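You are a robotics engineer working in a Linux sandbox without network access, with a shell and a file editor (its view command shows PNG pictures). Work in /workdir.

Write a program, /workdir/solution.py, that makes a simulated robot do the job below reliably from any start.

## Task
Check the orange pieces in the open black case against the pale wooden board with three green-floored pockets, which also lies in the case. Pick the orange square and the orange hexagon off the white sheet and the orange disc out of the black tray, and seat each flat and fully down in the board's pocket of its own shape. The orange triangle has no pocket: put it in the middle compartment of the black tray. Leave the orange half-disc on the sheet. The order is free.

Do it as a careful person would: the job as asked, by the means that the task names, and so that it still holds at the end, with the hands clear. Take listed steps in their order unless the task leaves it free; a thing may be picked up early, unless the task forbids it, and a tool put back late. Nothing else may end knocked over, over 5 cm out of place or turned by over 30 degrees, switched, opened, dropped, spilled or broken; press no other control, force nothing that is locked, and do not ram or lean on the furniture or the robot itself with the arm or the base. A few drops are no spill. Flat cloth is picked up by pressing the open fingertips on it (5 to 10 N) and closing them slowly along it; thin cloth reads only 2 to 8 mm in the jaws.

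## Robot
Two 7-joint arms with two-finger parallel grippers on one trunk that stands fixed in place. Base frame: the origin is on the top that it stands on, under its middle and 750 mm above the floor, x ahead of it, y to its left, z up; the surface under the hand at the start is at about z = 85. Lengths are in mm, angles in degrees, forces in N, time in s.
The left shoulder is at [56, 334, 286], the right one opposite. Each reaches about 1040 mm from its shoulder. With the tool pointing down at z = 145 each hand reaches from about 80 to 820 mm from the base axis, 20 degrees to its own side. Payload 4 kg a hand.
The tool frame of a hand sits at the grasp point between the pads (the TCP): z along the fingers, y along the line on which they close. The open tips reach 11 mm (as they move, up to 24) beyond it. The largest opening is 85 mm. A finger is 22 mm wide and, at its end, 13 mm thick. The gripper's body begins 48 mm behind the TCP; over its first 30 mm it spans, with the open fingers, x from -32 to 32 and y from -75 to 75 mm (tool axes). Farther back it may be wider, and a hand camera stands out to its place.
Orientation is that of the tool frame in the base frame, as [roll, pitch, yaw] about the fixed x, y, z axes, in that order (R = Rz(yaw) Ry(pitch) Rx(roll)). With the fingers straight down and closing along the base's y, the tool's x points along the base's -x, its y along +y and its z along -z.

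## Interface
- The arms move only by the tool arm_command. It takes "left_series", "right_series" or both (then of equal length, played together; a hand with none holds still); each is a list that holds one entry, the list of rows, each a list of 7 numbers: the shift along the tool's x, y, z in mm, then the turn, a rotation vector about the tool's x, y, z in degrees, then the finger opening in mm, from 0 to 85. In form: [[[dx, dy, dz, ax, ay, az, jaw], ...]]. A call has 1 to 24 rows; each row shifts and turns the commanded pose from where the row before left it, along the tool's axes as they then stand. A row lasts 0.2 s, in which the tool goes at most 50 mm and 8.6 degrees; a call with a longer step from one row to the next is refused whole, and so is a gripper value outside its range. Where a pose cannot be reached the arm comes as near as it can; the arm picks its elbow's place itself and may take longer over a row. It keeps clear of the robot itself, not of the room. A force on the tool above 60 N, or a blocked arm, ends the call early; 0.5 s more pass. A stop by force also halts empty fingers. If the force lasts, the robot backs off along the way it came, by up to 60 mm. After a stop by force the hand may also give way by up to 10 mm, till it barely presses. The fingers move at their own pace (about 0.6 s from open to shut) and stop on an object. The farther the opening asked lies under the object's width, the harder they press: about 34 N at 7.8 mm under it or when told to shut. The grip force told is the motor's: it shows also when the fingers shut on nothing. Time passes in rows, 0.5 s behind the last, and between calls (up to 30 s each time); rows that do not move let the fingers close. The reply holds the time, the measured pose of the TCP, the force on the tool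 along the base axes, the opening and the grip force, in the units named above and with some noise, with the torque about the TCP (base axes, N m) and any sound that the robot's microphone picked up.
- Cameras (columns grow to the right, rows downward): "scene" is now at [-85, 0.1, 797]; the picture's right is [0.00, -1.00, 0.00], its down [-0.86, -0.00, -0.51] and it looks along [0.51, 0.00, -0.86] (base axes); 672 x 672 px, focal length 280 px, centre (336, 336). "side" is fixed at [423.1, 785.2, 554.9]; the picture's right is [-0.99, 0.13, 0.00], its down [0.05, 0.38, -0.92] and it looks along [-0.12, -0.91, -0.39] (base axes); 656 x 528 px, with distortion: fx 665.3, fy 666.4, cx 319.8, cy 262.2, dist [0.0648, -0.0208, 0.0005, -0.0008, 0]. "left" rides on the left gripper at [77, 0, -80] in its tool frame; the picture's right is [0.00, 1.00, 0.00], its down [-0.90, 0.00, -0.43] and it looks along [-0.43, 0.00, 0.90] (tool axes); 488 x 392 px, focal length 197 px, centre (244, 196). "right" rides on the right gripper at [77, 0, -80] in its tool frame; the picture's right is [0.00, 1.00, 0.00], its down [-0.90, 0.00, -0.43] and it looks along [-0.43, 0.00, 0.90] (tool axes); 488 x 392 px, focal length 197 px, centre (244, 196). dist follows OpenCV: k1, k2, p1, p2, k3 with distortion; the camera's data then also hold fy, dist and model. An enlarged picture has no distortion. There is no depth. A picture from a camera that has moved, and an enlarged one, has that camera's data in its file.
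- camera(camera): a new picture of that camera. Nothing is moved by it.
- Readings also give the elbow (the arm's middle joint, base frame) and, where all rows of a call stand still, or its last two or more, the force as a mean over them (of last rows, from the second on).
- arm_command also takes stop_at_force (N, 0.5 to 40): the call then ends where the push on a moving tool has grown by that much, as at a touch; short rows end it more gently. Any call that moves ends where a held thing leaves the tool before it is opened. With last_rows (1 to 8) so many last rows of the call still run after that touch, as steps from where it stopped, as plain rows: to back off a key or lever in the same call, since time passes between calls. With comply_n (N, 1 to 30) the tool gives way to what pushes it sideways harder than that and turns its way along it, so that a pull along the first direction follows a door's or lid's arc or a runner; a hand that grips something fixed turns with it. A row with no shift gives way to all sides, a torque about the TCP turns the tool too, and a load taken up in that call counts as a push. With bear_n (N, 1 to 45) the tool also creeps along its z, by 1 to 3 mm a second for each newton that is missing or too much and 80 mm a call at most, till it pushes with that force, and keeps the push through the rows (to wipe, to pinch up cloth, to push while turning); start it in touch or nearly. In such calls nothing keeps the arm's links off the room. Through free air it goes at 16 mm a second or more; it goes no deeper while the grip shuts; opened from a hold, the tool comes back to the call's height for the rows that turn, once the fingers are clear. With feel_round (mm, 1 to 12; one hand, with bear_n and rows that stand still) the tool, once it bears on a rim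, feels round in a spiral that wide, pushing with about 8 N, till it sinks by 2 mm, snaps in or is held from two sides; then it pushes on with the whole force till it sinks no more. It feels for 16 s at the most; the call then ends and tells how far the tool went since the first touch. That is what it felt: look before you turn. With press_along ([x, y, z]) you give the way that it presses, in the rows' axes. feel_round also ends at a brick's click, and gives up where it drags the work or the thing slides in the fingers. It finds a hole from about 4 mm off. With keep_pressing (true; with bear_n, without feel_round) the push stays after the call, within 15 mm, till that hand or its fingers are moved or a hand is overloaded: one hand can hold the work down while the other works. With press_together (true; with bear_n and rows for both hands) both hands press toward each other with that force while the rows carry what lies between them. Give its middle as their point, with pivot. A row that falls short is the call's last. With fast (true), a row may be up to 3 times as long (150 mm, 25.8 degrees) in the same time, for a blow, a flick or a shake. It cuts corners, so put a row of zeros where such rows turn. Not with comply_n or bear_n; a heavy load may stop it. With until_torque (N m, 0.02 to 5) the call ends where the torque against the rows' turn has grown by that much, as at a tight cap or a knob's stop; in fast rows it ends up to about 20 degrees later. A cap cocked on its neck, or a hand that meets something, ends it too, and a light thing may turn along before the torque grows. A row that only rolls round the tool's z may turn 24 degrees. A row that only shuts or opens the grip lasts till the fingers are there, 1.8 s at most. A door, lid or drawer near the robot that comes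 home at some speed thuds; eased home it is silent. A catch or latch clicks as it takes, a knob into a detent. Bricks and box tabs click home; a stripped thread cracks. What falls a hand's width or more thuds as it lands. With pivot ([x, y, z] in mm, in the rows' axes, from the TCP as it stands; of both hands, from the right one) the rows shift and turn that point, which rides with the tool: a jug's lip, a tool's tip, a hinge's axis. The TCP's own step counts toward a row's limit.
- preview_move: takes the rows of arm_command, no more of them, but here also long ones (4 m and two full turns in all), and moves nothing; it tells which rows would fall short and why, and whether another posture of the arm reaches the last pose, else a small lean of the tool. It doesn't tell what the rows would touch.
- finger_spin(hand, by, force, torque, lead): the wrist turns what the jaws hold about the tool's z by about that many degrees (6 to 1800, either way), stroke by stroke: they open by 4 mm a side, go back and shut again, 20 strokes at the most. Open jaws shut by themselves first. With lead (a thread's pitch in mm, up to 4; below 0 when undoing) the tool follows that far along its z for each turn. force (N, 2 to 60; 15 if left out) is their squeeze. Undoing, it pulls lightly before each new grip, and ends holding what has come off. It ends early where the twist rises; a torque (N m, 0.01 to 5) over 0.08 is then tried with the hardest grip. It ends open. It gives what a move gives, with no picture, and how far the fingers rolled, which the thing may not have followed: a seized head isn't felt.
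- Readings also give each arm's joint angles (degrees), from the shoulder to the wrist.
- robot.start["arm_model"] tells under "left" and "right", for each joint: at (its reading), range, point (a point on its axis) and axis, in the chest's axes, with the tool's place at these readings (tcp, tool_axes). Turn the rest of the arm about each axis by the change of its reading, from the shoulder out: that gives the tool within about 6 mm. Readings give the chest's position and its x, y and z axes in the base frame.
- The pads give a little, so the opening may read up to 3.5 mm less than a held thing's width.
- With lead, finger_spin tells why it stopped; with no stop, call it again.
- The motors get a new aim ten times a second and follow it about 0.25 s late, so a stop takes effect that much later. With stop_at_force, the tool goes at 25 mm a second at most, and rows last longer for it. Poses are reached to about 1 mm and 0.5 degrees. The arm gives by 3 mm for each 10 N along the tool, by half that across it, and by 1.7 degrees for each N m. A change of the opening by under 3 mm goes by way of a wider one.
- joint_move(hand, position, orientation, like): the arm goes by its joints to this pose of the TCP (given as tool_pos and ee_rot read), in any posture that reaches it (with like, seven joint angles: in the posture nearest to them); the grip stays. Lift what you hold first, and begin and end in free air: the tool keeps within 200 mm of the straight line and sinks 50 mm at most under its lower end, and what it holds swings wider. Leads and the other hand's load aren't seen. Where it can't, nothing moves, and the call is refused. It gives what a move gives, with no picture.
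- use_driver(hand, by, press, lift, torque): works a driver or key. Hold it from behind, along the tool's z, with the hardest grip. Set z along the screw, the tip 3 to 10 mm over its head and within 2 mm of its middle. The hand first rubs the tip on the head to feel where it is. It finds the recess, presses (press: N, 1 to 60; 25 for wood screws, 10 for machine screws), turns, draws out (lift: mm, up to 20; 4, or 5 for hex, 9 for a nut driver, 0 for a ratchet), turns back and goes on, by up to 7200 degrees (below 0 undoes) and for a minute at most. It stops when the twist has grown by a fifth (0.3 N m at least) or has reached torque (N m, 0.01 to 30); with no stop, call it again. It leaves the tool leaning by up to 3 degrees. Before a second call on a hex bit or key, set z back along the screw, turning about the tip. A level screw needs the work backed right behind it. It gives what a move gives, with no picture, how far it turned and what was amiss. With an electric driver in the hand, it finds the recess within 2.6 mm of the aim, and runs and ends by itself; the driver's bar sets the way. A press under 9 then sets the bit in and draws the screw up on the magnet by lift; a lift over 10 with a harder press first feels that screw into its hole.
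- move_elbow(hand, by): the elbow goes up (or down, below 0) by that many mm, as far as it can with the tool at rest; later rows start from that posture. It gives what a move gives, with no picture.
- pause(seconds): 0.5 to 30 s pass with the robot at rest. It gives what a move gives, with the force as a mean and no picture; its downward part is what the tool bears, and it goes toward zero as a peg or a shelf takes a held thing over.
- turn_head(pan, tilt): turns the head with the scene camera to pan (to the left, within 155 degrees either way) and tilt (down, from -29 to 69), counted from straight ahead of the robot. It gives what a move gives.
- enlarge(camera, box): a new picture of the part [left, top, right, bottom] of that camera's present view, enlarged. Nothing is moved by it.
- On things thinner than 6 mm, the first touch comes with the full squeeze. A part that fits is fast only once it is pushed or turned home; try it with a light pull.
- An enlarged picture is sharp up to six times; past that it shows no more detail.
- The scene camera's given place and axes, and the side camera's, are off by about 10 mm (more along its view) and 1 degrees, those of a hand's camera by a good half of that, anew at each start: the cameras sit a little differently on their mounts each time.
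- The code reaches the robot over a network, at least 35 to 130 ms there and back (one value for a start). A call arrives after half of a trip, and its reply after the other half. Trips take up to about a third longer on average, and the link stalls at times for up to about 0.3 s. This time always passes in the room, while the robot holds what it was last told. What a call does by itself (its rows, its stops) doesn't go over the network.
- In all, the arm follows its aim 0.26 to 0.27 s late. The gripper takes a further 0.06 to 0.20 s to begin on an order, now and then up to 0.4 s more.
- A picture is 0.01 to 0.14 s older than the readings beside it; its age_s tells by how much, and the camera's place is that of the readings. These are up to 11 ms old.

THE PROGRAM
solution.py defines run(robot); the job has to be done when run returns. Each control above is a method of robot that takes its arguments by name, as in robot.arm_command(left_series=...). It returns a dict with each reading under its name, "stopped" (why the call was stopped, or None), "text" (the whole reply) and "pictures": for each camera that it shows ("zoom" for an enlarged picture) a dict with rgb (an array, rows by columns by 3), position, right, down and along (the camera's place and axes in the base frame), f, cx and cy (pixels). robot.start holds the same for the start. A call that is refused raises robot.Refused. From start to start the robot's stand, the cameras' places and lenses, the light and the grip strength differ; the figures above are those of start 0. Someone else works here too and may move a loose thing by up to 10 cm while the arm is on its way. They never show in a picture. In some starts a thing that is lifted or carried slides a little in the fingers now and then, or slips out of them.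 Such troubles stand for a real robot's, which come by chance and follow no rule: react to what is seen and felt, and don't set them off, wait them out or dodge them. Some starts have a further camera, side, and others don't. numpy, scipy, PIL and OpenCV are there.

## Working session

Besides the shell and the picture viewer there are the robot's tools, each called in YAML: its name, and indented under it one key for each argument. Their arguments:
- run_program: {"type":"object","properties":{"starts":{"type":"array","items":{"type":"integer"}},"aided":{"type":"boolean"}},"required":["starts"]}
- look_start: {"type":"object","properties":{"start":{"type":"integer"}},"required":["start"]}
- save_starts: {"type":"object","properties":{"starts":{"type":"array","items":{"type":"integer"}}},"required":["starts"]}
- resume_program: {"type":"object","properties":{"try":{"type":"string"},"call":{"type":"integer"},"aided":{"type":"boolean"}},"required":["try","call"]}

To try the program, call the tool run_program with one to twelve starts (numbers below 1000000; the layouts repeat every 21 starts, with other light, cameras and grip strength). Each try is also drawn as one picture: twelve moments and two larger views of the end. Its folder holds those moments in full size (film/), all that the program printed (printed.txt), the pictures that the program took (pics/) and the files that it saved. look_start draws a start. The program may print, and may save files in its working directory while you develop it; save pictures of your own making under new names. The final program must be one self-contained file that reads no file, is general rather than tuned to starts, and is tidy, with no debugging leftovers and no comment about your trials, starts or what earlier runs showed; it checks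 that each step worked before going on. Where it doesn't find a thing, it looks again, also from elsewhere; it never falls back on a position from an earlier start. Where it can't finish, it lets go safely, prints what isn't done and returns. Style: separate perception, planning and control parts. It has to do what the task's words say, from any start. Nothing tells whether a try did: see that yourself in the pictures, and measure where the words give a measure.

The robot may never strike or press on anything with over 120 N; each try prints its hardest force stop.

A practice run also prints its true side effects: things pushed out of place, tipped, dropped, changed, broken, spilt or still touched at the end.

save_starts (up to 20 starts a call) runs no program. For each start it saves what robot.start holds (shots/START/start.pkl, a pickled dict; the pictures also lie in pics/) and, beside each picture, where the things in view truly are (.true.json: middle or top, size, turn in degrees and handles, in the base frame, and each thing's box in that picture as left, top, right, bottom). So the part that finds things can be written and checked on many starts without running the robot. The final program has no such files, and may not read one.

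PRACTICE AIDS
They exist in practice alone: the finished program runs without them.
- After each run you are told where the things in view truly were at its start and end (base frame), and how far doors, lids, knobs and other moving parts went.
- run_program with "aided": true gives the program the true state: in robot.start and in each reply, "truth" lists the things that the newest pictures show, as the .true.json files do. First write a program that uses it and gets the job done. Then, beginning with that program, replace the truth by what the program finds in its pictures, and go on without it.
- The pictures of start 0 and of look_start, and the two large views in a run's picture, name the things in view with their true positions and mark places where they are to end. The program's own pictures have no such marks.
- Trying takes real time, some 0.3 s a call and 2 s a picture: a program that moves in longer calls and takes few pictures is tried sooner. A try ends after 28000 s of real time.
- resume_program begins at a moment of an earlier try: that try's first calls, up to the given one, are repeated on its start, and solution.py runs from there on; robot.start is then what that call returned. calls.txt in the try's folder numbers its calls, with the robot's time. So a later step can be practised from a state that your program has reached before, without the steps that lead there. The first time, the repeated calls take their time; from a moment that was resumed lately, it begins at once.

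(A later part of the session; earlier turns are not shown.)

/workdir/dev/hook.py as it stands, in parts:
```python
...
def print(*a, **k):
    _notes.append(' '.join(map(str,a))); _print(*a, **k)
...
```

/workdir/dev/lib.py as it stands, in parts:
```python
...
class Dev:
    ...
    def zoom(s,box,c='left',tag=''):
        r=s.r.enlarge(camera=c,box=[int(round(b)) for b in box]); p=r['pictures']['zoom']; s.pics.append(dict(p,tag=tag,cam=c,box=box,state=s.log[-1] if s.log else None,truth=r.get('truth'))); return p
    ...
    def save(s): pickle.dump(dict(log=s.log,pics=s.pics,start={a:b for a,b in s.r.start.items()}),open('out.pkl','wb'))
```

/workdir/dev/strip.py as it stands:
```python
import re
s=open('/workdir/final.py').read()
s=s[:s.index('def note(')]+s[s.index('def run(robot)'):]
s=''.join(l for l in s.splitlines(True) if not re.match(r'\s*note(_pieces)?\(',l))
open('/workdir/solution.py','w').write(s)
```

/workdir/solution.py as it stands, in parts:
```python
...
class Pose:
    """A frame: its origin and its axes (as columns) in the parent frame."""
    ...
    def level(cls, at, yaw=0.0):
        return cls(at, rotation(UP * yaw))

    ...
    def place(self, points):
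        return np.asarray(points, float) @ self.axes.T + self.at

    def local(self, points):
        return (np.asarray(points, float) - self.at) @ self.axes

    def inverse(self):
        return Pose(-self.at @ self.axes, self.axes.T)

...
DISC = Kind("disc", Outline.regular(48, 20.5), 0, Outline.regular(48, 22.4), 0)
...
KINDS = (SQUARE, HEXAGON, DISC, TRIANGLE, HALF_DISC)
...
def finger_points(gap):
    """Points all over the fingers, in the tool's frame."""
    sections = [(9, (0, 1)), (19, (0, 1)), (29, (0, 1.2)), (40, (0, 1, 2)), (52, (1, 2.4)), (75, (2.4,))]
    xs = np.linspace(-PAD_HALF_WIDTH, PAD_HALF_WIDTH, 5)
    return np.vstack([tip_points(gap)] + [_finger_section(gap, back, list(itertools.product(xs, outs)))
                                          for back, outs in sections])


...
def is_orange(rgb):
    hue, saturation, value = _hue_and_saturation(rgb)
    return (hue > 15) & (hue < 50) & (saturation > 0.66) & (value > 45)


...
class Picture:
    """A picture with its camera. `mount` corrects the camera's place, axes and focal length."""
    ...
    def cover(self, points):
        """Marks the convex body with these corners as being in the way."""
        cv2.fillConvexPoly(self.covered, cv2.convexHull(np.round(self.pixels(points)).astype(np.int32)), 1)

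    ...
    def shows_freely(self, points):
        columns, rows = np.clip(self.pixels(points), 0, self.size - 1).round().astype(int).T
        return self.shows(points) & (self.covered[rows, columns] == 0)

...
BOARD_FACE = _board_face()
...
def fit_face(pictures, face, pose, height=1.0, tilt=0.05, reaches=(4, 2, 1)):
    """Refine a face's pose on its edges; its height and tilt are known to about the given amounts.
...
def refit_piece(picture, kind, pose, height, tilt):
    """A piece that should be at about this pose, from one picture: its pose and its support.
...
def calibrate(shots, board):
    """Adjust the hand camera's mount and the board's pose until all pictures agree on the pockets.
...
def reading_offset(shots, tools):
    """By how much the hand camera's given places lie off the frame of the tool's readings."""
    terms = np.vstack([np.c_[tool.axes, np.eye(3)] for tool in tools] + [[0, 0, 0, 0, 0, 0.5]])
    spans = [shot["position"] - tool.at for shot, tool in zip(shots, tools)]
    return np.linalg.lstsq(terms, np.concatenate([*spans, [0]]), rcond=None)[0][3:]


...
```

```bash
cd /workdir && sed -n 1450,1880p solution.py
```

```text
    def grip(self, jaw):
        self.jaw, self.squeezing = float(np.clip(jaw, 0, OPEN)), False
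        self._play([self.pose])

    def squeeze(self, width):
        """Closes the fingers firmly on a thing of this width; gives whether they hold it."""
        self.grip(width - SQUEEZE)
        self.squeezing = True
        return self.holding and self.gap < width + 3

    def raise_elbow(self, by):
        if self._call("move_elbow", hand=self.name, by=by):
            raise Trouble("the elbow was stopped")

    def take_posture(self, arm, goal):
        """Goes to a posture in stages, all joints turning evenly."""
        start = self.joints
        for joints in np.linspace(start, goal, int(np.abs(goal - start).max() / 45) + 2)[1:]:
            bend = joints[Arm.SHOULDER]
            joints[Arm.SHOULDER] = np.copysign(max(abs(bend), LEAST_BEND), bend)
            tool = arm.frames(joints)[0]
            angles = Rotation.from_matrix(tool.axes).as_euler("xyz", degrees=True)
            stopped = self._call("joint_move", hand=self.name, position=tool.at.tolist(),
                                 orientation=angles.tolist(), like=joints.tolist())
            if stopped or np.abs(self.joints - joints).max() > 30:
                raise Trouble(f"the arm did not reach its posture ({stopped or 'it took another'})")


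# ==================================================================================================
# The job
# ==================================================================================================

# A view: the tool's heading and lean, and where in the tool's frame the thing looked at lies.
CALIBRATION_VIEWS = [(180, 0, (15, -50, 85)), (180, 12, (25, -20, 95)), (235, -26, (30, -30, 100)),
                     (270, 0, (35, -45, 100)), (270, -20, (35, 45, 105)), (300, -8, (30, -35, 90)),
                     (335, 0, (25, 35, 90)), (345, -8, (25, -25, 95))]
SURVEY_VIEWS = [(heading, lean, (25, 0, 130)) for lean in (-20, -10, 0)
                for heading in (270, 240, 300, 210, 330, 180)]
CLOSE_VIEWS = [(heading, lean, (25, aside, 85)) for heading in (270, 240, 300, 210, 330, 180, 355)
               for lean in (-20, 10, -5, -30) for aside in (-45, 45)]
HEAD_VIEWS = [(0, 55), (30, 55), (-30, 55), (0, 35), (60, 50), (-60, 50)]
SEARCH_AREAS = [(-100, 220), (100, 200), (-100, -90), (100, -80), (-250, 40)]  # from the sheet
FRUITLESS_ROUNDS, TRIES_PER_PIECE = 5, 12


class Job:
    """Looks, plans and moves until every piece is seen in its place."""

    def __init__(self, robot):
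        self.robot = robot
        self.hand, self.idle_hand = Hand(robot, "left"), Hand(robot, "right")
        self.arm = Arm(robot.start, "left")
        self.cameras = Cameras(robot, self.hand.pose)
        self.scene = self.planner = self.load = None
        self.ready = self.calibrated = False
        self.trail = []
        self.tries = {kind: 0 for kind in TO_MOVE}
        self.grasps = {kind: [] for kind in TO_MOVE}

    # ---- moving

    def swing_elbow_out(self):
        change = self.planner.elbow_change(self.hand.joints)
        if change:
            self.hand.raise_elbow(change)

    def travel(self, goal):
        hand = self.hand
        for stop in self.planner.route(hand.joints, goal, hand.gap, self.load, self.trail[-2:]):
            self.trail.append(hand.aim)
            self.swing_elbow_out()
            _, corners, _ = self.planner.leg(hand.joints, stop, hand.gap, self.load)
            if not corners:
                raise NoWay("no clear way for the hand")
            hand.follow(corners)

    def try_travel(self, goal):
        """Travels if there is a way; gives whether there was."""
        try:
            self.travel(goal)
        except NoWay:
            return False
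        return True

    def rise(self, room):
        """Draws the hand straight up until fingers and load are this far from everything."""
        above = self.planner.hover(self.hand.aim, self.hand.gap, self.load, room)
        if above.at[2] > self.hand.pose.at[2] + 1:
            self.hand.follow([above], 8.0)

    # ---- looking

    def picture(self, pose, outline, margin):
        shot = self.cameras.hand_shot(self.hand.pose, pose.place(outline.frame(margin)))
        return self.cameras.corrected(shot, self.hand.pose, self.hand.gap)

    def pictures_of(self, pose, outline, margin, views, count):
        """Pictures of a place from viewpoints well apart, each taken when it is asked for."""
        taken = []
        for aim in self.planner.viewpoints(pose.at, views):
            eye = (aim.pose @ self.cameras.in_tool).at
            if all(np.linalg.norm(eye - earlier) > 70 for earlier in taken) and self.try_travel(aim):
                if self.hand.jaw < OPEN:
                    self.hand.grip(OPEN)
                taken.append(eye)
                yield self.picture(pose, outline, margin)
                if len(taken) == count:
                    return

    def find_case(self):
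        for view in None, *HEAD_VIEWS:
            if view:
                self.robot.turn_head(pan=view[0], tilt=view[1])
            picture = self.cameras.scene()
            ahead = picture.seen_at_height(picture.camera.place(UP), DECK_Z + BOARD_HEIGHT)
            board = find_board(picture, ahead, 400)
            sheet = board and find_sheet(picture, board.at - UP * (BOARD_HEIGHT - SHEET_HEIGHT), 250)
            if sheet:
                return Scene(sheet, board)
        raise Trouble("the case with its board and sheet was not found")

    def update_sheet(self, picture):
        rough = find_sheet(picture, self.scene.sheet.at, 40)
        if rough:
            sheet, support = fit_face([picture], SHEET_FACE, rough, 8, 0.5, (12, 7, 4, 2))
            if support > 0.5:
                self.scene.sheet = Pose.level([*sheet.at[:2], rough.at[2]], sheet.yaw)

    def update_board(self, pictures):
        """Measures the board's pose, searching for it if it has been moved; gives whether it was seen."""
        board, support = fit_face(pictures, BOARD_FACE, self.scene.board, 0.02)
        if support < 0.3:
            rough = find_board(pictures[-1], self.scene.board.at, 130)
            if rough:
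                board, support = fit_face(pictures[-1:], BOARD_FACE, rough, 0.02)
        if support >= 0.3:
            self.scene.board = board
        return support >= 0.3

    def find_board_from_head(self):
        self.scene.board = find_board(self.cameras.scene(), self.scene.board.at, 400) or self.scene.board

    def calibrate_camera(self):
        scene, shots, tools = self.scene, [], []
        for aim in self.planner.viewpoints(scene.board.at, CALIBRATION_VIEWS):
            if self.try_travel(aim):
                tools.append(self.hand.pose)
                shots.append(self.cameras.hand_shot(tools[-1], scene.board.place(BOARD.frame(15))))
        mount, board, supports = calibrate(shots, scene.board)
        if sum(support > 0.6 for support in supports) < max(3, len(shots) - 1):
            self.find_board_from_head()
            raise Trouble("the hand camera's pictures of the board do not agree")
        self.cameras.mount, self.cameras.offset = mount, reading_offset(shots, tools)
        scene.board = Pose.level(board.at - self.cameras.offset, board.yaw)
        scene.sheet.at[2] = scene.board.at[2] - BOARD_HEIGHT + SHEET_HEIGHT
        self.calibrated = True

    def get_ready(self):
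        self.scene = self.find_case()
        self.planner = Planner(self.arm, self.scene)
        for posture in self.planner.unfolding(self.hand.joints):
            self.hand.take_posture(self.arm, posture)
        self.update_sheet(self.picture(self.scene.sheet, SHEET, 50))
        parking = self.planner.parking(Arm(self.robot.start, "right"), self.idle_hand.joints)
        self.idle_hand.follow(parking, 15.0)
        self.ready = True

    def update_tray(self):
        """Finds the tray behind the sheet; gives the pictures that this took."""
        scene, pictures = self.scene, []
        middle = Pose([*BEHIND_SHEET.corners.mean(axis=0), TRAY_HEIGHT - SHEET_HEIGHT])
        expected = scene.tray or scene.sheet @ middle
        for picture in self.pictures_of(expected, TRAY, 45, SURVEY_VIEWS, 3):
            pictures.append(picture)
            tray = find_tray(picture, expected, 60 if len(pictures) == 1 else 110)
            if tray:
                scene.tray = tray
                return pictures
        raise Trouble("the tray was not found")

    def survey(self):
        """Finds the board, the sheet, the tray and the pieces anew."""
        scene = self.scene
        pictures = list(self.pictures_of(scene.board, BOARD, 25, SURVEY_VIEWS, 2))
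        if not pictures or not self.update_board(pictures):
            self.find_board_from_head()
            raise Trouble("the board was not seen where it was")
        pictures += self.pictures_of(scene.sheet, SHEET, 25, SURVEY_VIEWS, 1)
        self.update_sheet(pictures[-1])
        pictures += self.update_tray()
        middle = scene.sheet.place(UP * THICKNESS)
        scene.pieces, patches = find_pieces(pictures, middle, 290, scene.resting_height)
        for kind, pose in list(scene.pieces.items()):
            if kind in TO_MOVE and (pose.tilt > FLAT or scene.overlaps_another(kind)):
                self.inspect(pose.at, [kind])
        self.look_for_missing(patches)

    def missing(self):
        return [kind for kind in TO_MOVE if kind not in self.scene.pieces]

    def look_for_missing(self, patches):
        """Looks closely at unexplained orange patches, then over the rest of the case."""
        scene, seen = self.scene, []
        for place in None, *SEARCH_AREAS:
            if place and self.missing():
                area = scene.sheet @ Pose((*place, THICKNESS))
                patches = [middle for picture in self.pictures_of(area, SHEET, 60, SURVEY_VIEWS, 1)
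                           for middle, _ in orange_patches(picture, area.at, 200)]
            for middle in filter(scene.in_case, patches):
                known = seen + [pose.at for pose in scene.pieces.values()]
                if self.missing() and all(level_distance(middle, other) > 18 for other in known):
                    seen.append(middle)
                    self.inspect(middle, self.missing())

    def inspect(self, point, kinds):
        """Looks closely, from several sides, for one of these pieces near a point."""
        pictures = list(self.pictures_of(Pose(point), SQUARE.outline, 25, CLOSE_VIEWS, 3))
        level = find_pieces(pictures, point, 50, self.scene.resting_height)[0]
        found = {kind: level[kind] for kind in kinds if kind in level}
        if not found:
            others = {kind: pose for kind, pose in (self.scene.pieces | level).items() if kind not in kinds}
            fits = {kind: find_leaning_piece(pictures, kind, point, others) for kind in kinds}
            kind = max(fits, key=lambda kind: fits[kind][1])
            found = {kind: fits[kind][0]} if fits[kind][1] > 0.4 else {}
        self.scene.pieces.update(found)

    def look_at(self, kind, pose, height, tilt):
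        """A close look at a piece that should be at about this pose."""
        pose, support = refit_piece(self.picture(pose, kind.outline, 14), kind, pose, height, tilt)
        if support < 0.55:
            raise Trouble(f"the {kind.name} is not where it was expected")
        return pose

    def look_at_load(self):
        load, tool = self.load, self.hand.pose
        if not self.hand.holding:
            raise Trouble(f"the {load.kind.name} is not in the hand")
        load.pose = tool.inverse() @ self.look_at(load.kind, tool @ load.pose, 0.7, 1.5)

    # ---- taking and putting

    def slide(self, kind, aim, shift):
        """Presses the shut fingertips on a piece and draws it along."""
        hand = self.hand
        hand.grip(SHUT)
        self.travel(self.planner.hover(aim, SHUT, room=10))
        self.swing_elbow_out()
        hand.settle(aim.shifted(UP * 5), 1.0)
        if not hand.touch_down(10):
            raise Trouble(f"the fingertips did not meet the {kind.name}")
        hand.drag(shift)
        hand.grip(SHUT + RELEASE)
        self.rise(15)

    def pick(self, grasp):
        hand, planner, kind = self.hand, self.planner, grasp.kind
        self.grasps[kind].append(grasp)
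        hand.grip(grasp.opening)
        self.travel(planner.hover(grasp.aim(planner.floor(grasp)), grasp.opening, room=10))
        self.swing_elbow_out()
        grasp = grasp.moved_to(self.look_at(kind, grasp.piece, 0.2, 0.2))
        floor = planner.floor(grasp)
        hand.settle(grasp.aim(floor + 4), 0.8)
        if hand.touch_down(8):
            floor = hand.pose.at[2] - tip_depth(hand.gap, hand.aim.lean)
        if grasp.top - floor < 0.5:
            raise Trouble(f"the fingers did not get down beside the {kind.name}")
        level = floor + min(TIP_LIFT, (grasp.top - floor) / 5)
        hand.shift(UP * (grasp.aim(level).at[2] - hand.pose.at[2]))
        if not hand.squeeze(grasp.width):
            raise Trouble(f"the fingers did not get hold of the {kind.name}")
        del self.scene.pieces[kind]
        self.load = Load(kind, hand.pose.inverse() @ grasp.piece)
        self.load.pose.at[1] = -grasp.middle
        self.rise(10)
        self.look_at_load()

    def bring_over(self, spot):
        """Carries the load to just above a spot; gives the aim for setting it down, or None."""
        hand, planner = self.hand, self.planner
        _, aim = planner.placement(self.load, spot, hand.aim.heading, hand.gap)
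        if aim:
            self.travel(planner.hover(aim, hand.gap, self.load, 7))
            self.swing_elbow_out()
            self.look_at_load()
        return aim

    def let_go(self):
        """Opens the fingers a little and draws the hand up."""
        self.scene.pieces[self.load.kind] = self.hand.pose @ self.load.pose
        self.load = None
        self.hand.grip(self.hand.gap + RELEASE)
        self.rise(12)

    def put(self):
        """Lowers the load into its pocket or compartment, and lets go once it is seen to be over it."""
        hand, scene, kind = self.hand, self.scene, self.load.kind
        planned = None
        for _ in range(6):
            aim = planned and self.planner.place_aim(self.load, scene.goal(kind), planned.heading)
            if not aim or np.linalg.norm(aim.at - planned.at) > 8 or abs(aim.lean - planned.lean) > 3:
                planned = self.bring_over(scene.goal(kind))
                if not planned:
                    break
                if kind.pocket and not self.update_board([self.picture(scene.board, BOARD, 0)]):
                    raise Trouble("the board is not where it was")
                continue
            if kind.pocket and (aim.pose @ self.load.pose).tilt > 9:
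                break
            hand.settle(aim.shifted(UP * 3), 0.5 if kind.pocket else 1.5)
            touched = hand.touch_down(12)
            self.look_at_load()
            pose = hand.pose @ self.load.pose
            if touched and scene.overhang(kind, pose) < -0.25 and hand.miss(aim)[2] > -7:
                self.let_go()
                resting = Pose.level([*pose.at[:2], scene.resting_height(pose.at)], pose.yaw)
                scene.pieces[kind] = self.look_at(kind, resting, 0.3, 0.2)
                if not scene.in_place(kind):
                    raise Trouble(f"the {kind.name} did not settle in its place")
                return
            self.rise(7)
        raise Trouble(f"the {kind.name} cannot be put in its place as it is held")

    def set_down(self):
        """Lays the load on a free spot or, failing that, on whatever is under it."""
        try:
            self.rise(7)
            for spot in self.planner.free_spots(self.load.kind):
                _, aim = self.planner.placement(self.load, spot, self.hand.aim.heading, self.hand.gap)
                if aim:
                    self.travel(self.planner.hover(aim, self.hand.gap, self.load, 7))
                    break
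        except Trouble as trouble:
            print(f"While setting down: {trouble}.")
        if self.hand.holding:
            self.hand.touch_down(120)
            self.let_go()

    def move(self, kind):
        """Brings a piece to its place, or only slides it free if the fingers can hardly get round it."""
        earlier = self.grasps[kind]
        slides = self.tries[kind] - len(earlier)
        self.tries[kind] += 1
        grasp = self.planner.choose_grasp(kind, earlier)
        if not grasp or (grasp.difficulty > CRAMPED - 5 * len(earlier) and slides < 2 * len(earlier) + 2):
            slide = self.planner.choose_slide(kind)
            if slide:
                self.slide(kind, *slide)
                return
        if not grasp:
            raise Trouble(f"there is no room to take the {kind.name}")
        self.pick(grasp)
        self.put()

    def recover(self):
        """Leaves the hand empty and clear of everything."""
        try:
            if self.load and self.hand.holding:
                self.set_down()
            self.load = None
            if self.hand.squeezing:
                self.hand.grip(self.hand.gap + RELEASE)
            if self.ready:
                self.rise(15)
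        except Trouble as trouble:
            print(f"While getting clear: {trouble}.")

    def withdraw(self):
        try:
            if self.ready:
                self.travel(self.planner.rest())
        except Trouble as trouble:
            print(f"While drawing back: {trouble}.")

    # ---- the whole

    def undone(self):
        return [kind for kind in TO_MOVE if not (self.scene and self.scene.in_place(kind))]

    def work_a_round(self):
        """Surveys the case and moves what is out of place; gives whether there was anything to move."""
        if not self.ready:
            self.get_ready()
        if not self.calibrated:
            self.calibrate_camera()
        self.survey()
        feasible = [kind for kind in self.undone()
                    if kind in self.scene.pieces and self.tries[kind] < TRIES_PER_PIECE]
        for kind in sorted(feasible, key=lambda kind: self.tries[kind] // 2):
            self.move(kind)
            if not self.scene.in_place(kind):
                break
        return bool(feasible)

    def work(self):
        """Works in rounds until a survey leaves nothing to move, or the rounds get nowhere."""
        fruitless = 0
        while fruitless < FRUITLESS_ROUNDS:
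            tries = sum(self.tries.values())
            try:
                if not self.work_a_round():
                    return
            except Trouble as trouble:
                print(f"Looking again: {trouble}.")
                self.recover()
            fruitless = 0 if sum(self.tries.values()) > tries else fruitless + 1

    def report(self):
        if self.undone():
            print("Not done: not seen in place:", ", ".join(kind.name for kind in self.undone()))
            return
        half_disc = self.scene.pieces.get(HALF_DISC)
        if half_disc and SHEET.distance(self.scene.sheet.local(half_disc.at)) < 0:
            print("Done: all four pieces are in place, and the half-disc is on the sheet.")
        else:
            print("All four pieces are in place, but the half-disc was not seen on the sheet.")


def run(robot):
    job = Job(robot)
    try:
        job.work()
    except (ArithmeticError, LookupError, ValueError, cv2.error) as error:
        print(f"Stopping, as a computation failed: {error!r}.")
        job.recover()
    job.withdraw()
    job.report()
```

```bash
cd /workdir && python3 - <<'E'
from PIL import Image, ImageDraw
import glob,json
fs=sorted(glob.glob('runs/016_start22/pics/*zoom.png'))
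print(len(fs))
sel=fs[27:39]
W=400;H=322
im=Image.new('RGB',(W*4,H*3))
for i,f in enumerate(sel):
    p=Image.open(f).resize((W,H)); ImageDraw.Draw(p).text((4,4),f[-12:],fill=(255,255,0))
    im.paste(p,((i%4)*W,(i//4)*H))
im.save('m1.png')
E
```

```text
51
```

View /workdir/m1.png

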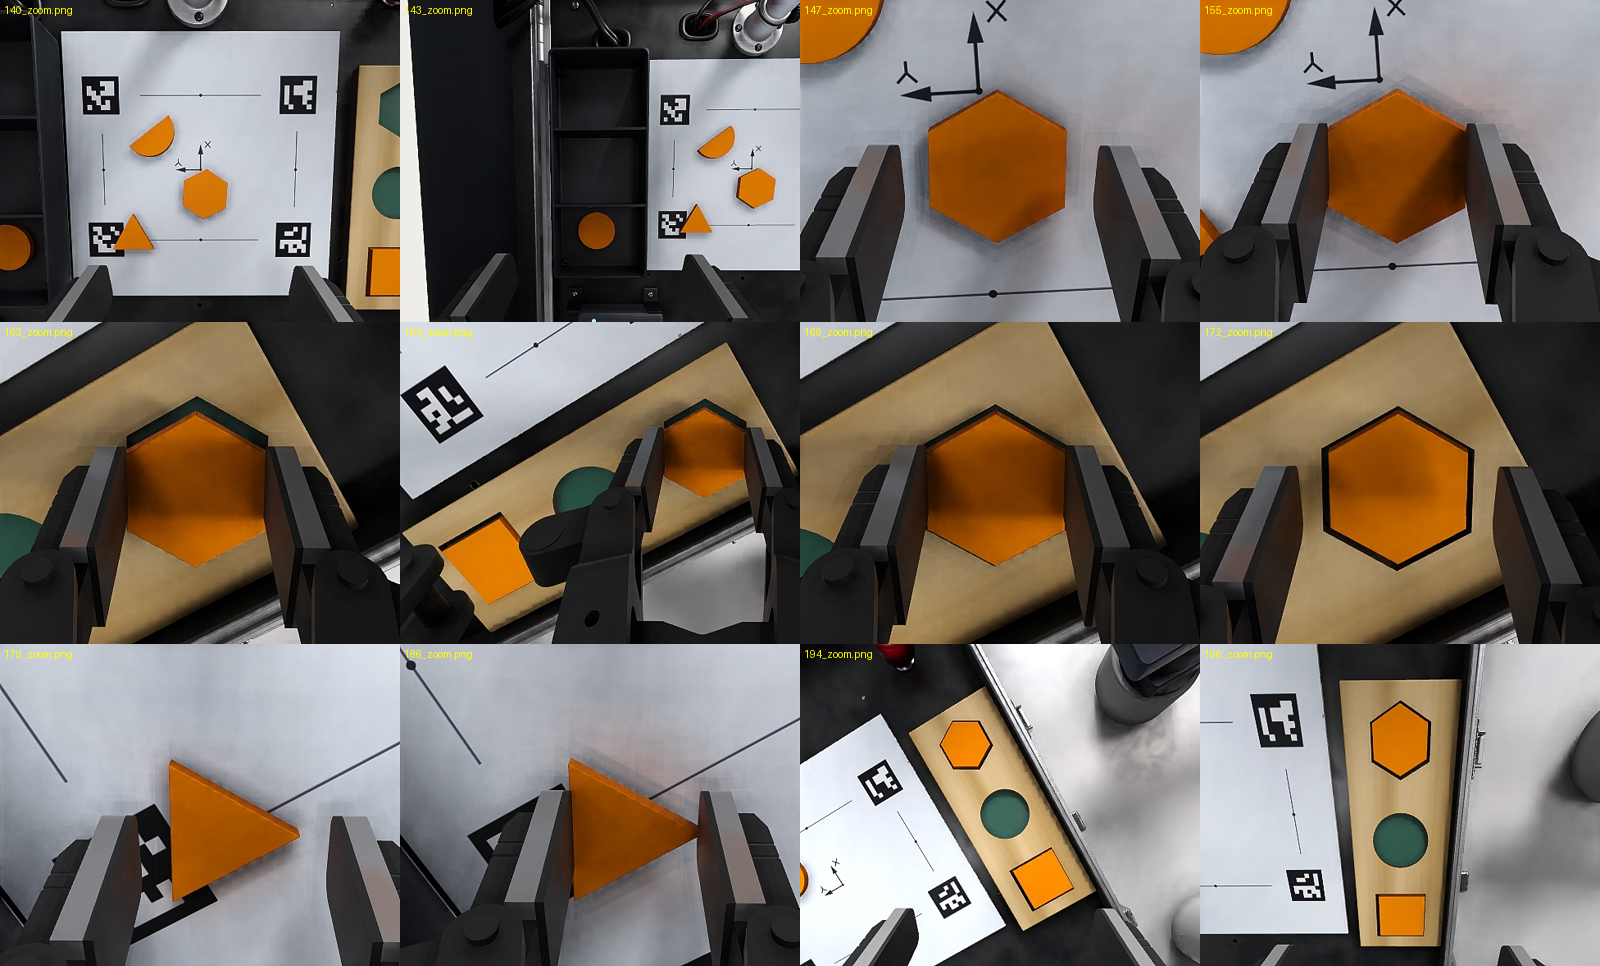

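```bash
cd /workdir && cat > dev/zm.py <<'E'
import sys,glob
from PIL import Image, ImageDraw
d,a,b=sys.argv[1],int(sys.argv[2]),int(sys.argv[3]); n=int(sys.argv[4]) if len(sys.argv)>4 else 5
fs=sorted(glob.glob(d+'/pics/*zoom.png')); print(len(fs))
sel=fs[a:b]; W=1500//n;H=W*392//488
im=Image.new('RGB',(W*n,H*((len(sel)+n-1)//n)))
for i,f in enumerate(sel):
    p=Image.open(f).resize((W,H)); ImageDraw.Draw(p).text((4,4),f'{a+i} '+f[-12:-9],fill=(255,255,0))
    im.paste(p,((i%n)*W,(i//n)*H))
im.save(sys.argv[5] if len(sys.argv)>5 else 'm1.png')
E
python3 dev/zm.py runs/016_start28 12 48 6 m1.png; python3 dev/zm.py runs/016_start30 36 72 6 m2.png
```

```text
51
72
```

View /workdir/m1.png

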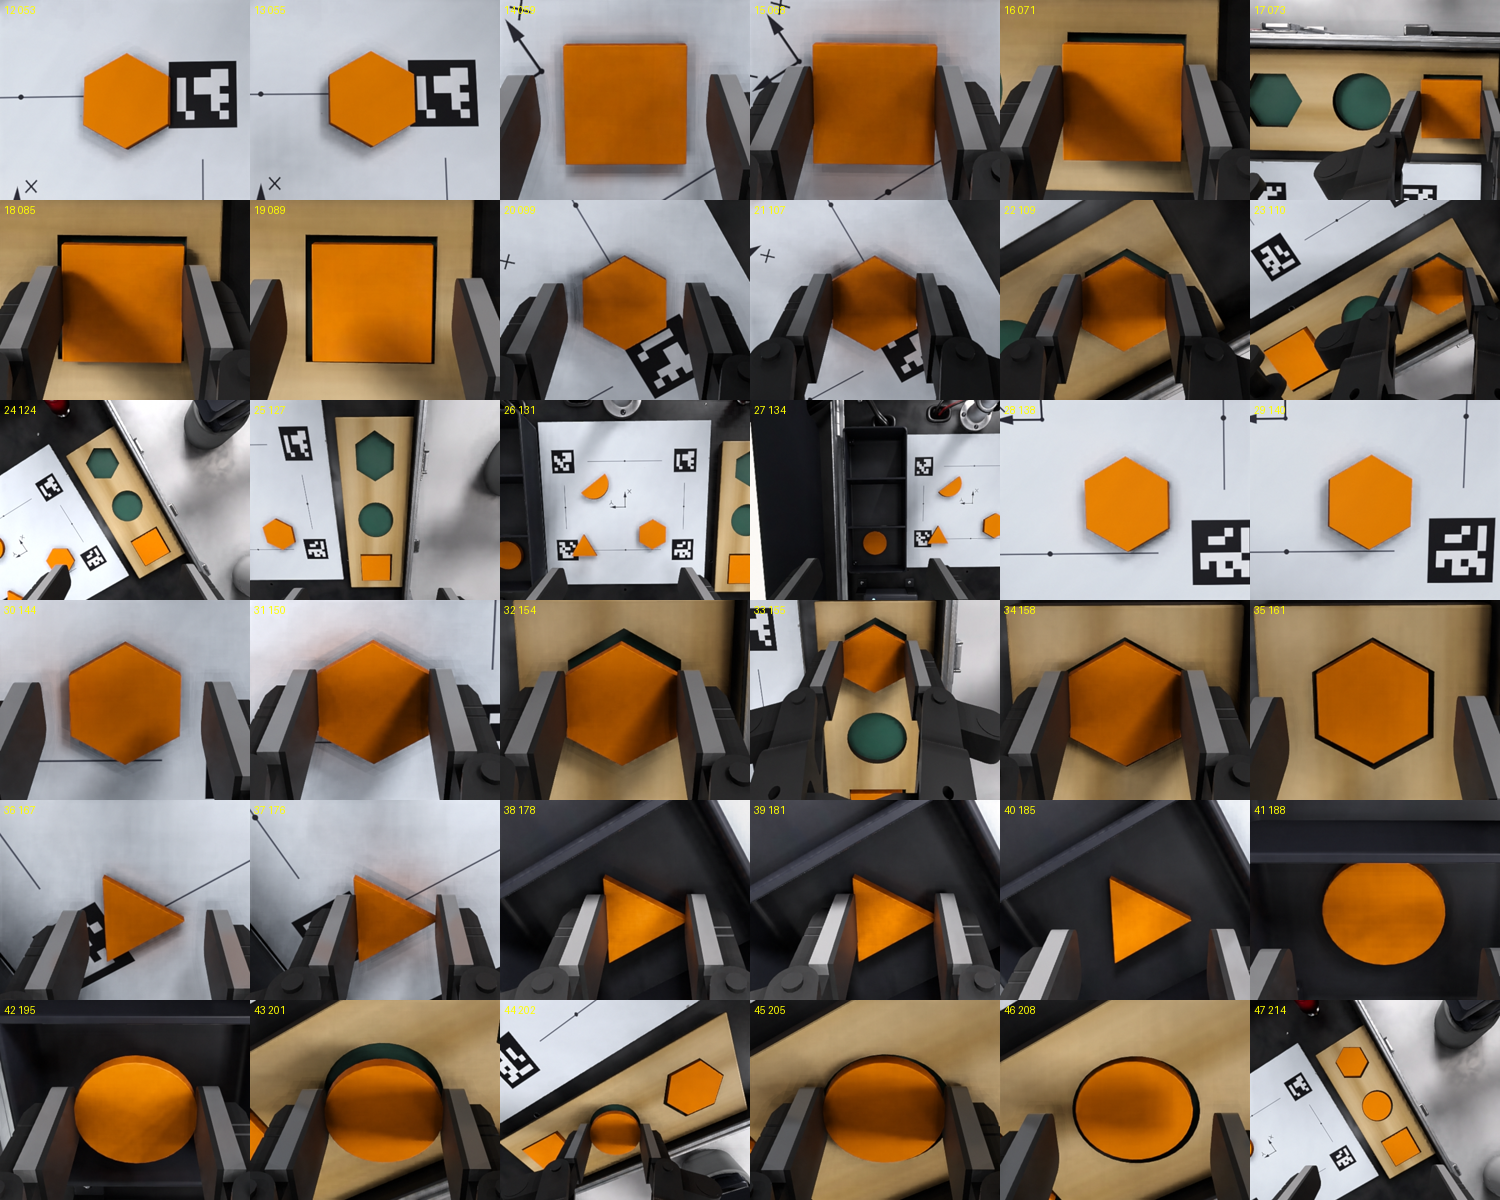

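View /workdir/m2.png

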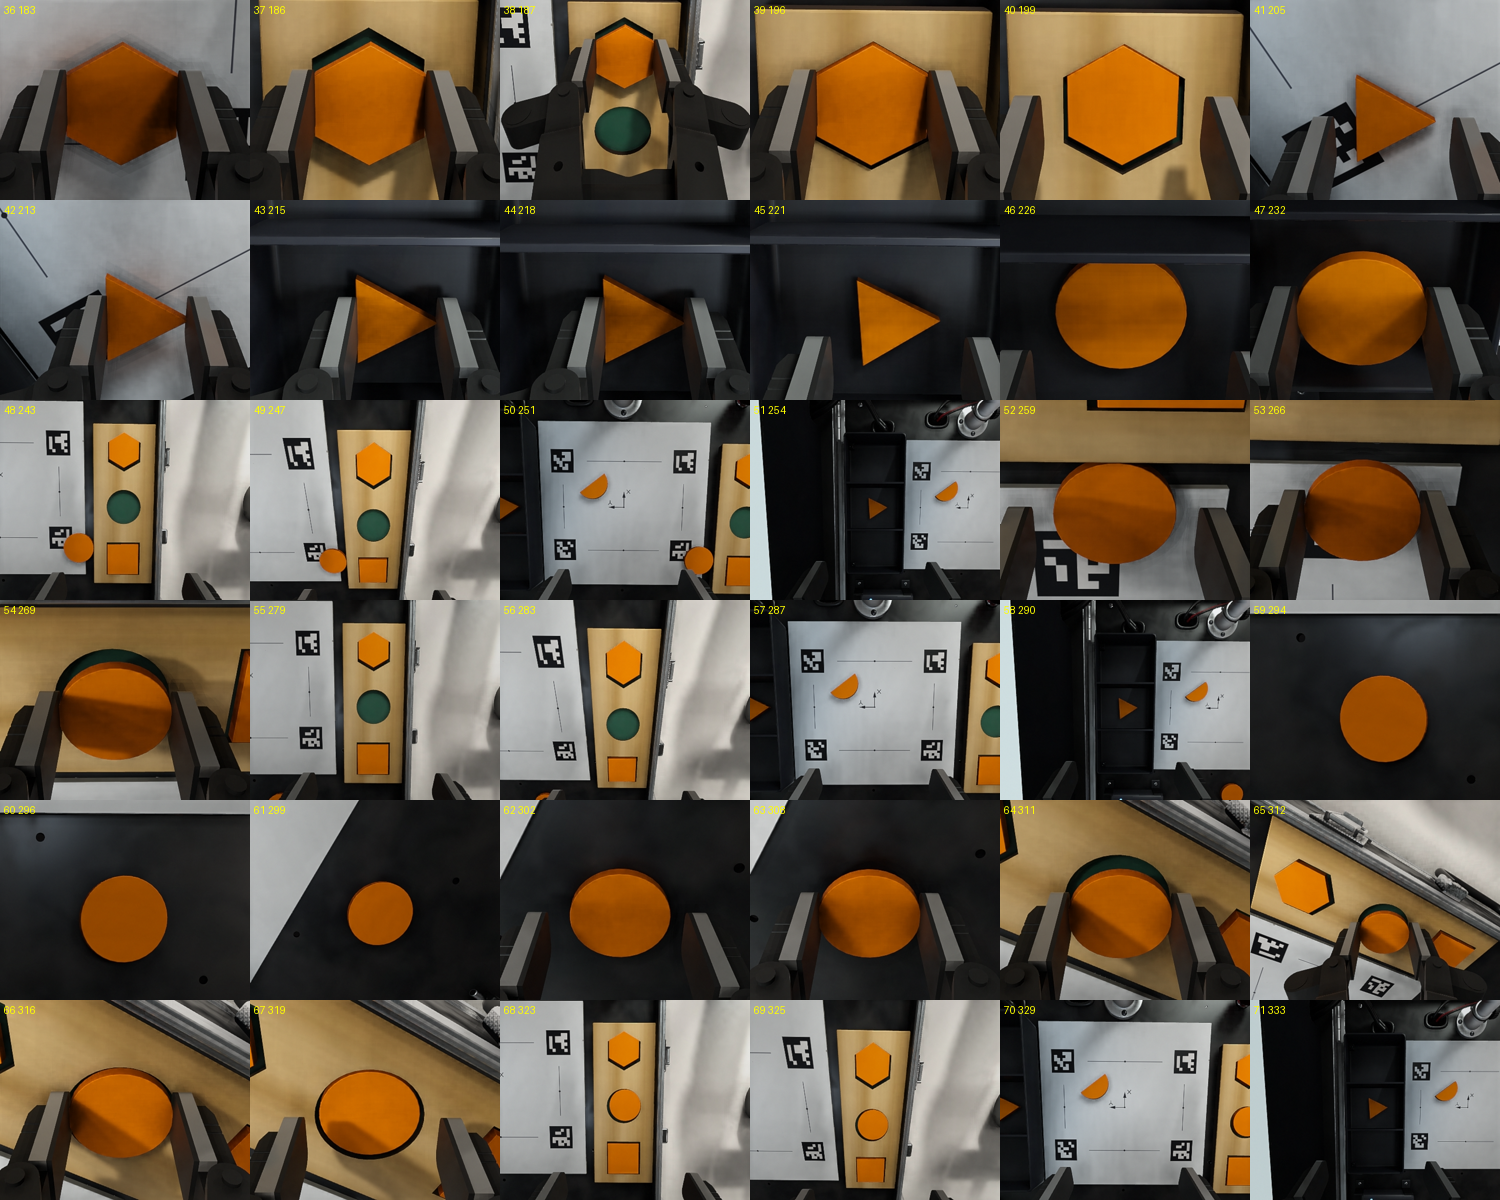

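```bash
cd /workdir && grep -n "note(" src/*.py | cut -c1-170; cat runs/016_start28/pics/110_zoom.json | head -c 700; cat dev/ed.py; cat dev/build.sh
```

```text
src/e_job.py:102:            note("sheet", sheet.at, sheet.yaw, support)
src/e_job.py:111:        note("board", board.at, board.yaw, support)
src/e_job.py:126:        note("cal", mount, board.at, board.yaw, np.array(supports))
src/e_job.py:155:                note("tray", tray.at, tray.yaw)
src/e_job.py:204:            note("leaning", kind.name, fits[kind][1])
src/e_job.py:206:        note("inspected", point, len(pictures), [kind.name for kind in found])
src/e_job.py:212:        note("   look", kind.name, pose.at, pose.yaw, pose.tilt, support)
src/e_job.py:228:        note("SLIDE", kind.name, aim.at, aim.heading, aim.lean, shift)
src/e_job.py:241:        note("GRASP", kind.name, grasp.heading, grasp.lean, grasp.offset, grasp.spare, grasp.difficulty)
src/e_job.py:250:            note("   floor", floor, hand.pose.at[2] - tip_depth(hand.gap, hand.aim.lean), hand.miss(grasp.aim(floor)))
src/e_job.py:258:        note("   gap", hand.gap, grasp.width, hand.reading["left_force"], hand.miss(grasp.aim(level)))
src/e_job.py:301:            note("   down", touched, hand.miss(aim), scene.overhang(kind, pose))
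src/e_job.py:407:def note(*items):
src/e_job.py:415:            note(" ", kind.name, pose.at, pose.yaw, pose.tilt, kind in TO_MOVE and scene.in_place(kind))
{"position": [266.6, -21.3, 229.9], "right": [-0.4963, -0.8682, 0.0014], "down": [-0.8645, 0.4944, 0.09], "along": [-0.0788, 0.0434, -0.9959], "f": 304.4, "cx": 376.6, "cy": 89.5, "age_s": 0.037}A,B,C,D,J=['/workdir/src/'+x for x in ('a_geometry.py','b_perception.py','c_planning.py','d_control.py','e_job.py')]
def sub(path, a, b, n=1):
    s=open(path).read(); assert s.count(a)>=1, (path,a); s=s.replace(a,b,n); open(path,'w').write(s)
def between(path, a, b, new):
    s=open(path).read(); i=s.index(a); j=s.index(b,i+1) if b else len(s); open(path,'w').write(s[:i]+new+s[j:])
#!/bin/sh
cd /workdir; cat src/[a-e]_*.py > final.py; if [ "$1" = final ]; then python3 dev/strip.py; else cat final.py dev/hook.py $1 > solution.py; fi; python3 -c "import solution"
```

```bash
cd /workdir && cat > dev/t22.py <<'E'
import sys,glob,json,pickle,os
sys.path.insert(0,'/workdir')
import numpy as np, cv2
from PIL import Image
import solution as S
from solution import *
def load(f):
    d=json.load(open(f[:-4]+'.json')); d={k:(np.array(v) if isinstance(v,list) else v) for k,v in d.items()}
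    d['rgb']=np.array(Image.open(f).convert('RGB')); d['file']=f; return d
def prep(run, bxy):
    fs=sorted(glob.glob(run+'/pics/*zoom.png')); shots=[load(f) for f in fs]
    cache=run+'/cal.pkl'
    if os.path.exists(cache): mount,at,yaw=pickle.load(open(cache,'rb'))
    else:
        b=Pose.level([*bxy,94.7],0)
        mount,board,sup=calibrate(shots[1:9],b); at,yaw=board.at,board.yaw
        print(run,np.round(mount,2),np.round(at,1),round(yaw,2),np.round(sup,2))
        pickle.dump((mount,at,yaw),open(cache,'wb'))
    l=load(run+'/pics/000_left.png')
    cam=Picture(l).camera
    # the hand starts pointing down with its x along -x
    tool=Pose(cam.at-np.array([-77,0,80]),np.diag([-1,1,-1]))
    in_tool=Pose([77,0,-80],tool.axes.T@cam.axes)
    return shots,mount,Pose.level(at,yaw),in_tool
def pic(shot,mount,in_tool,gap):
    tool=Picture(shot).camera@in_tool.inverse()
    p=Picture(shot,mount); f=finger_points(gap-2)
    for side in(-1,1): p.cover(tool.place(f[f[:,1]*side>0]))
    return p,tool
if __name__=='__main__':
    shots,mount,board,it=prep('runs/016_start28',(229,70))
    for i in (17,23,33,44):
        p,tool=pic(shots[i],mount,it,39)
        b,s=fit_face([p],BOARD_FACE,board,0.02)
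        print(i,np.round(b.at-board.at,2),round(b.yaw-board.yaw,2),round(s,2),p.shows_freely(board.place(BOARD_FACE.points)).mean().round(2))
    shots,mount,board,it=prep('runs/016_start30',(279,20))
    for i in (53,54,63,64):
        p,tool=pic(shots[i],mount,it,41)
        best=None
        for z in (15,18,21):
          g=Pose.level(tool.place((-2,0,z)))
          r=refit_piece(p,DISC,g,0.7,1.5); print(i,z,np.round(tool.local(r[0].at),1),round(r[0].tilt,1),round(r[1],2))
        hsv=cv2.cvtColor(shots[i]['rgb'].astype(np.float32),cv2.COLOR_RGB2HSV)
        out=np.array(shots[i]['rgb']); out[is_orange(shots[i]['rgb'].astype(np.float32))]=(255,0,255)
        cv2.imwrite(f'/tmp/o{i}.png',np.hstack([shots[i]['rgb'],out])[...,::-1])
    cv2.imwrite('m1.png',np.vstack([cv2.imread('/tmp/o53.png'),cv2.imread('/tmp/o54.png')]))
E
python3 dev/t22.py
```

```text
runs/016_start28 [ 4.74  1.56  9.65  0.14 -0.26  0.14  0.04] [229.1  69.2  94.9] 0.19 [1.   1.   1.   0.97 1.   1.   1.   1.  ]
17 [-0.13  0.39 -0.  ] -0.01 0.8 0.69
23 [-0.47 -0.59 -0.  ] -0.03 0.32 0.33
33 [-0.49 -0.34  0.  ] -0.02 0.82 0.72
44 [-0.07 -0.35  0.  ] -0.02 0.69 0.68
runs/016_start30 [-2.23 -2.01 -0.53  0.2   0.23 -0.37 -0.13] [279.2  19.1  94.2] 0.02 [1.   1.   1.   0.97 0.97 1.   1.   1.  ]
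53 15 [ 0.2 -0.  18.9] 1.2 1.03
53 18 [ 0.5 -0.1 18.6] 0.9 0.97
53 21 [-1.1 -0.1 20.8] 0.8 0.97
54 15 [ 0.3 -0.9 14.8] 0.6 0.32
54 18 [-0.2 -0.7 17.5] 9.7 0.38
54 21 [-0.9 -0.1 20.8] 0.7 0.58
63 15 [-0.8 -0.  18.5] 1.2 1.0
63 18 [-0.8 -0.  18.5] 1.1 1.0
63 21 [-2.3 -0.  20.7] 0.6 0.97
64 15 [ 0.9 -0.4 15.7] 2.6 0.66
64 18 [-0.8 -0.2 18.3] 0.7 0.71
64 21 [-2.3 -0.  20.6] 1.2 0.72
```

View /workdir/m1.png

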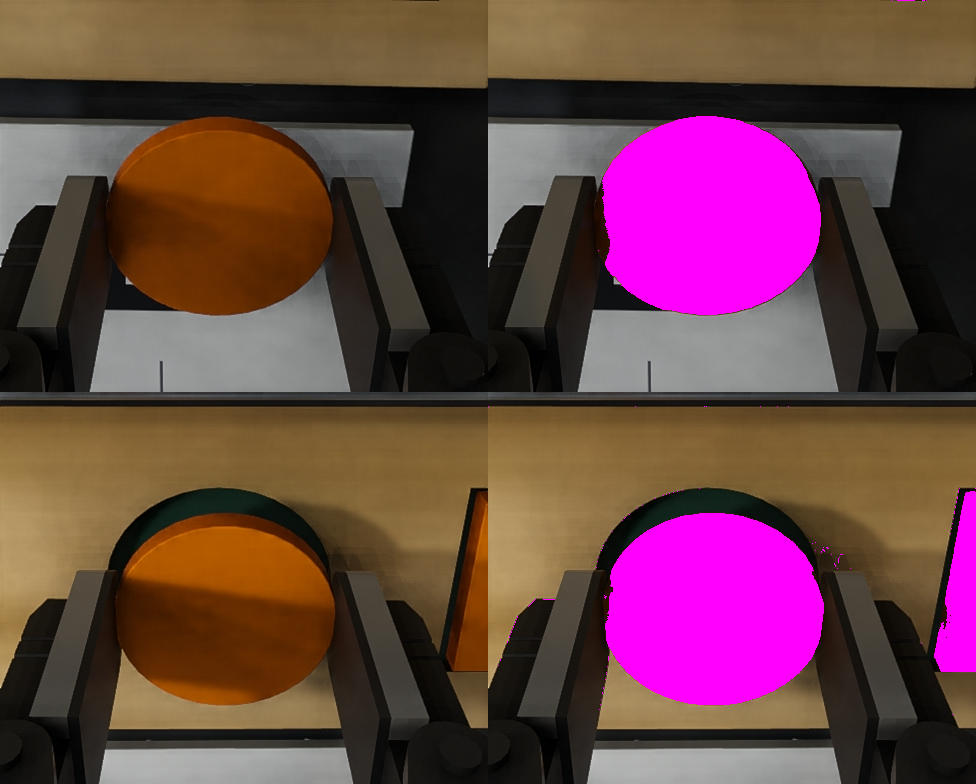

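```bash
cd /workdir && cat dev/hook.py; ls -d runs/0*/ | while read d; do [ -f $d/out.pkl ] && echo -n "$d "; done; echo; grep -h "board" runs/01[0-5]*/notes.txt | awk '{print $NF}' | sort -n | head -20 | tr '\n' ' '; echo; grep -h " look" runs/01[0-5]*/notes.txt | awk '{print $NF}' | sort -n | head -60 | tr '\n' ' '; nproc
```

```text
# ---- practice-only recorder
import pickle, sys, traceback, time as _time
_run = run; _cur = [0, 0]
class _Rec:
    def __init__(s, robot):
        s._r = robot; s.start = robot.start; s.Refused = robot.Refused; s.log = []; s.pics = []; s.last = robot.start
    def __getattr__(s, name):
        f = getattr(s._r, name)
        def call(**kw):
            fr = sys._getframe(1); tags = []
            while fr: tags.append(fr.f_code.co_name); fr = fr.f_back
            tag = '/'.join(t for t in tags[::-1] if not t.startswith('_') and t not in ('run', 'run_path', '<module>', '_call', 'hand_shot', 'hand_picture', 'picture', 'main', '_play'))
            r = f(**kw)
            if name == 'enlarge': _notes.append(f'      [call {len(s.log)+1} pic {len(s.pics)}]') if 0 else None; _cur[:] = [len(s.log)+1, len(s.pics)]
            if 'left_tool_pos' in r: s.last = r
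            s.log.append(dict(call=name, kw=kw, tag=tag, **{a: b for a, b in r.items() if a != 'pictures'}))
            for c, p in (r.get('pictures') or {}).items():
                s.pics.append(dict(p, tag=tag[-40:], cam=c, n=len(s.log), truth=r.get('truth'), state={a: b for a, b in s.last.items() if a != 'pictures'}))
            return r
        return call
_notes=[]; _print=print
def print(*a, **k):
    _notes.append(' '.join(map(str,a))); _print(*a, **k)
def note(*items):
    with np.printoptions(precision=1, suppress=True, linewidth=200):
        _notes.append(f'{_cur[0]:3d}/{_cur[1]:<3d} '+' '.join(str(round(item, 2) if isinstance(item, float) else item) for item in items))
def run(robot):
    rec = _Rec(robot); t = _time.process_time()
    try: _run(rec)
    except Exception: traceback.print_exc(file=sys.stdout)
    print('cpu', round(_time.process_time() - t), 'time', rec.last['time'], 'calls', len(rec.log), 'pics', len(rec.pics))
    open('notes.txt','w').write('\n'.join(_notes)+'\n')
    pickle.dump(dict(log=rec.log, pics=rec.pics, start=dict(robot.start)), open('out.pkl', 'wb'))
runs/002_start6/ runs/003_start0/ runs/004_start3/ runs/005_start1/ runs/006_start0/ runs/007_start0/ runs/008_start0/ runs/008_start2/ runs/009_start1/ runs/009_start3/ runs/009_start4/ runs/009_start5/ runs/011_start1/ runs/011_start3/ runs/011_start4/ runs/011_start7/ runs/012_start10/ runs/012_start11/ runs/012_start12/ runs/012_start13/ runs/012_start14/ runs/012_start6/ runs/012_start8/ runs/012_start9/ runs/013_start3/ runs/013_start4/ runs/013_start6/ runs/013_start7/ runs/013_start8/ runs/013_start9/ runs/014_start3/ runs/014_start4/ runs/014_start6/ runs/014_start8/ runs/015_start3/ runs/015_start4/ runs/015_start7/ runs/015_start8/ 
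-65. -62. -60. -60. -60. -50. -45. -40. -30. -5. 0. 0. 0.32 0.42 0.43 0.43 0.46 0.48 0.49 0.51 
0.0 0.0 0.0 0.0 0.43 0.47 0.48 0.51 0.53 0.56 0.56 0.56 0.57 0.57 0.58 0.59 0.59 0.6 0.6 0.62 0.65 0.65 0.65 0.66 0.69 0.69 0.69 0.69 0.69 0.7 0.7 0.71 0.71 0.71 0.71 0.72 0.72 0.72 0.72 0.72 0.73 0.73 0.74 0.74 0.74 0.75 0.75 0.75 0.76 0.77 0.77 0.77 0.78 0.78 0.78 0.78 0.79 0.79 0.79 0.79 2
```

```bash
cd /workdir && cat > dev/t23.py <<'E'
"""collect the close looks of the recorded runs"""
import sys,glob,pickle,re,os
sys.path.insert(0,'/workdir')
import numpy as np
from solution import *
K={k.name:k for k in KINDS}
out=[]
def tool_of(s): return Pose(s['left_tool_pos'],Rotation.from_euler('xyz',s['left_ee_rot'],degrees=True).as_matrix())
for run in sorted(glob.glob('runs/01[1-5]*/out.pkl')):
    d=os.path.dirname(run); o=pickle.load(open(run,'rb')); pics=o['pics']
    notes=open(d+'/notes.txt').read().splitlines()
    cal=[p for p in pics if 'calibrate' in p['tag'] and p['cam']=='zoom'][:8]
    m=[l for l in notes if ' cal ' in l]
    if not m: continue
    at=np.array(re.findall(r'\[([^\]]*)\]',m[0])[1].split(),float)
    mount,board,sup=calibrate(cal,Pose.level(at,0)); off=reading_offset(cal,[tool_of(p['state']) for p in cal])
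    n=0
    for l in notes:
        g=re.match(r'\s*(\d+)/(\d+)\s+look (\S+) \[([^\]]*)\] (\S+) (\S+) (\S+)',l)
        b=re.match(r'\s*(\d+)/(\d+)\s+board \[([^\]]*)\] (\S+) (\S+)',l)
        if g:
            p=pics[int(g[2])]
            out.append(dict(run=d,i=int(g[2]),what=g[3],at=np.array(g[4].split(),float),yaw=float(g[5]),tilt=float(g[6]),sup=float(g[7]),shot={k:p[k] for k in ('rgb','position','right','down','along','f','cx','cy')},state={k:p['state'][k] for k in('left_tool_pos','left_ee_rot','left_finger_gap')},mount=mount,off=off,tag=p['tag'],truth=p['truth'])); n+=1
        elif b and 'put' in pics[int(b[2])]['tag']:
            p=pics[int(b[2])]
            out.append(dict(run=d,i=int(b[2]),what='board',at=np.array(b[3].split(),float),yaw=float(b[4]),sup=float(b[5]),shot={k:p[k] for k in ('rgb','position','right','down','along','f','cx','cy')},state={k:p['state'][k] for k in('left_tool_pos','left_ee_rot','left_finger_gap')},mount=mount,off=off,tag=p['tag'],truth=p['truth'])); n+=1
    print(d,n,end='; ',flush=True)
pickle.dump(out,open('/tmp/looks.pkl','wb'))
print(len(out)); print(out[3]['truth'][0] if out[3]['truth'] else None)
E
python3 dev/t23.py
```

```text
Traceback (most recent call last):
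  File "/workdir/dev/t23.py", line 11, in <module>
    notes=open(d+'/notes.txt').read().splitlines()
          ~~~~^^^^^^^^^^^^^^^^
FileNotFoundError: [Errno 2] No such file or directory: 'runs/011_start1/notes.txt'
```

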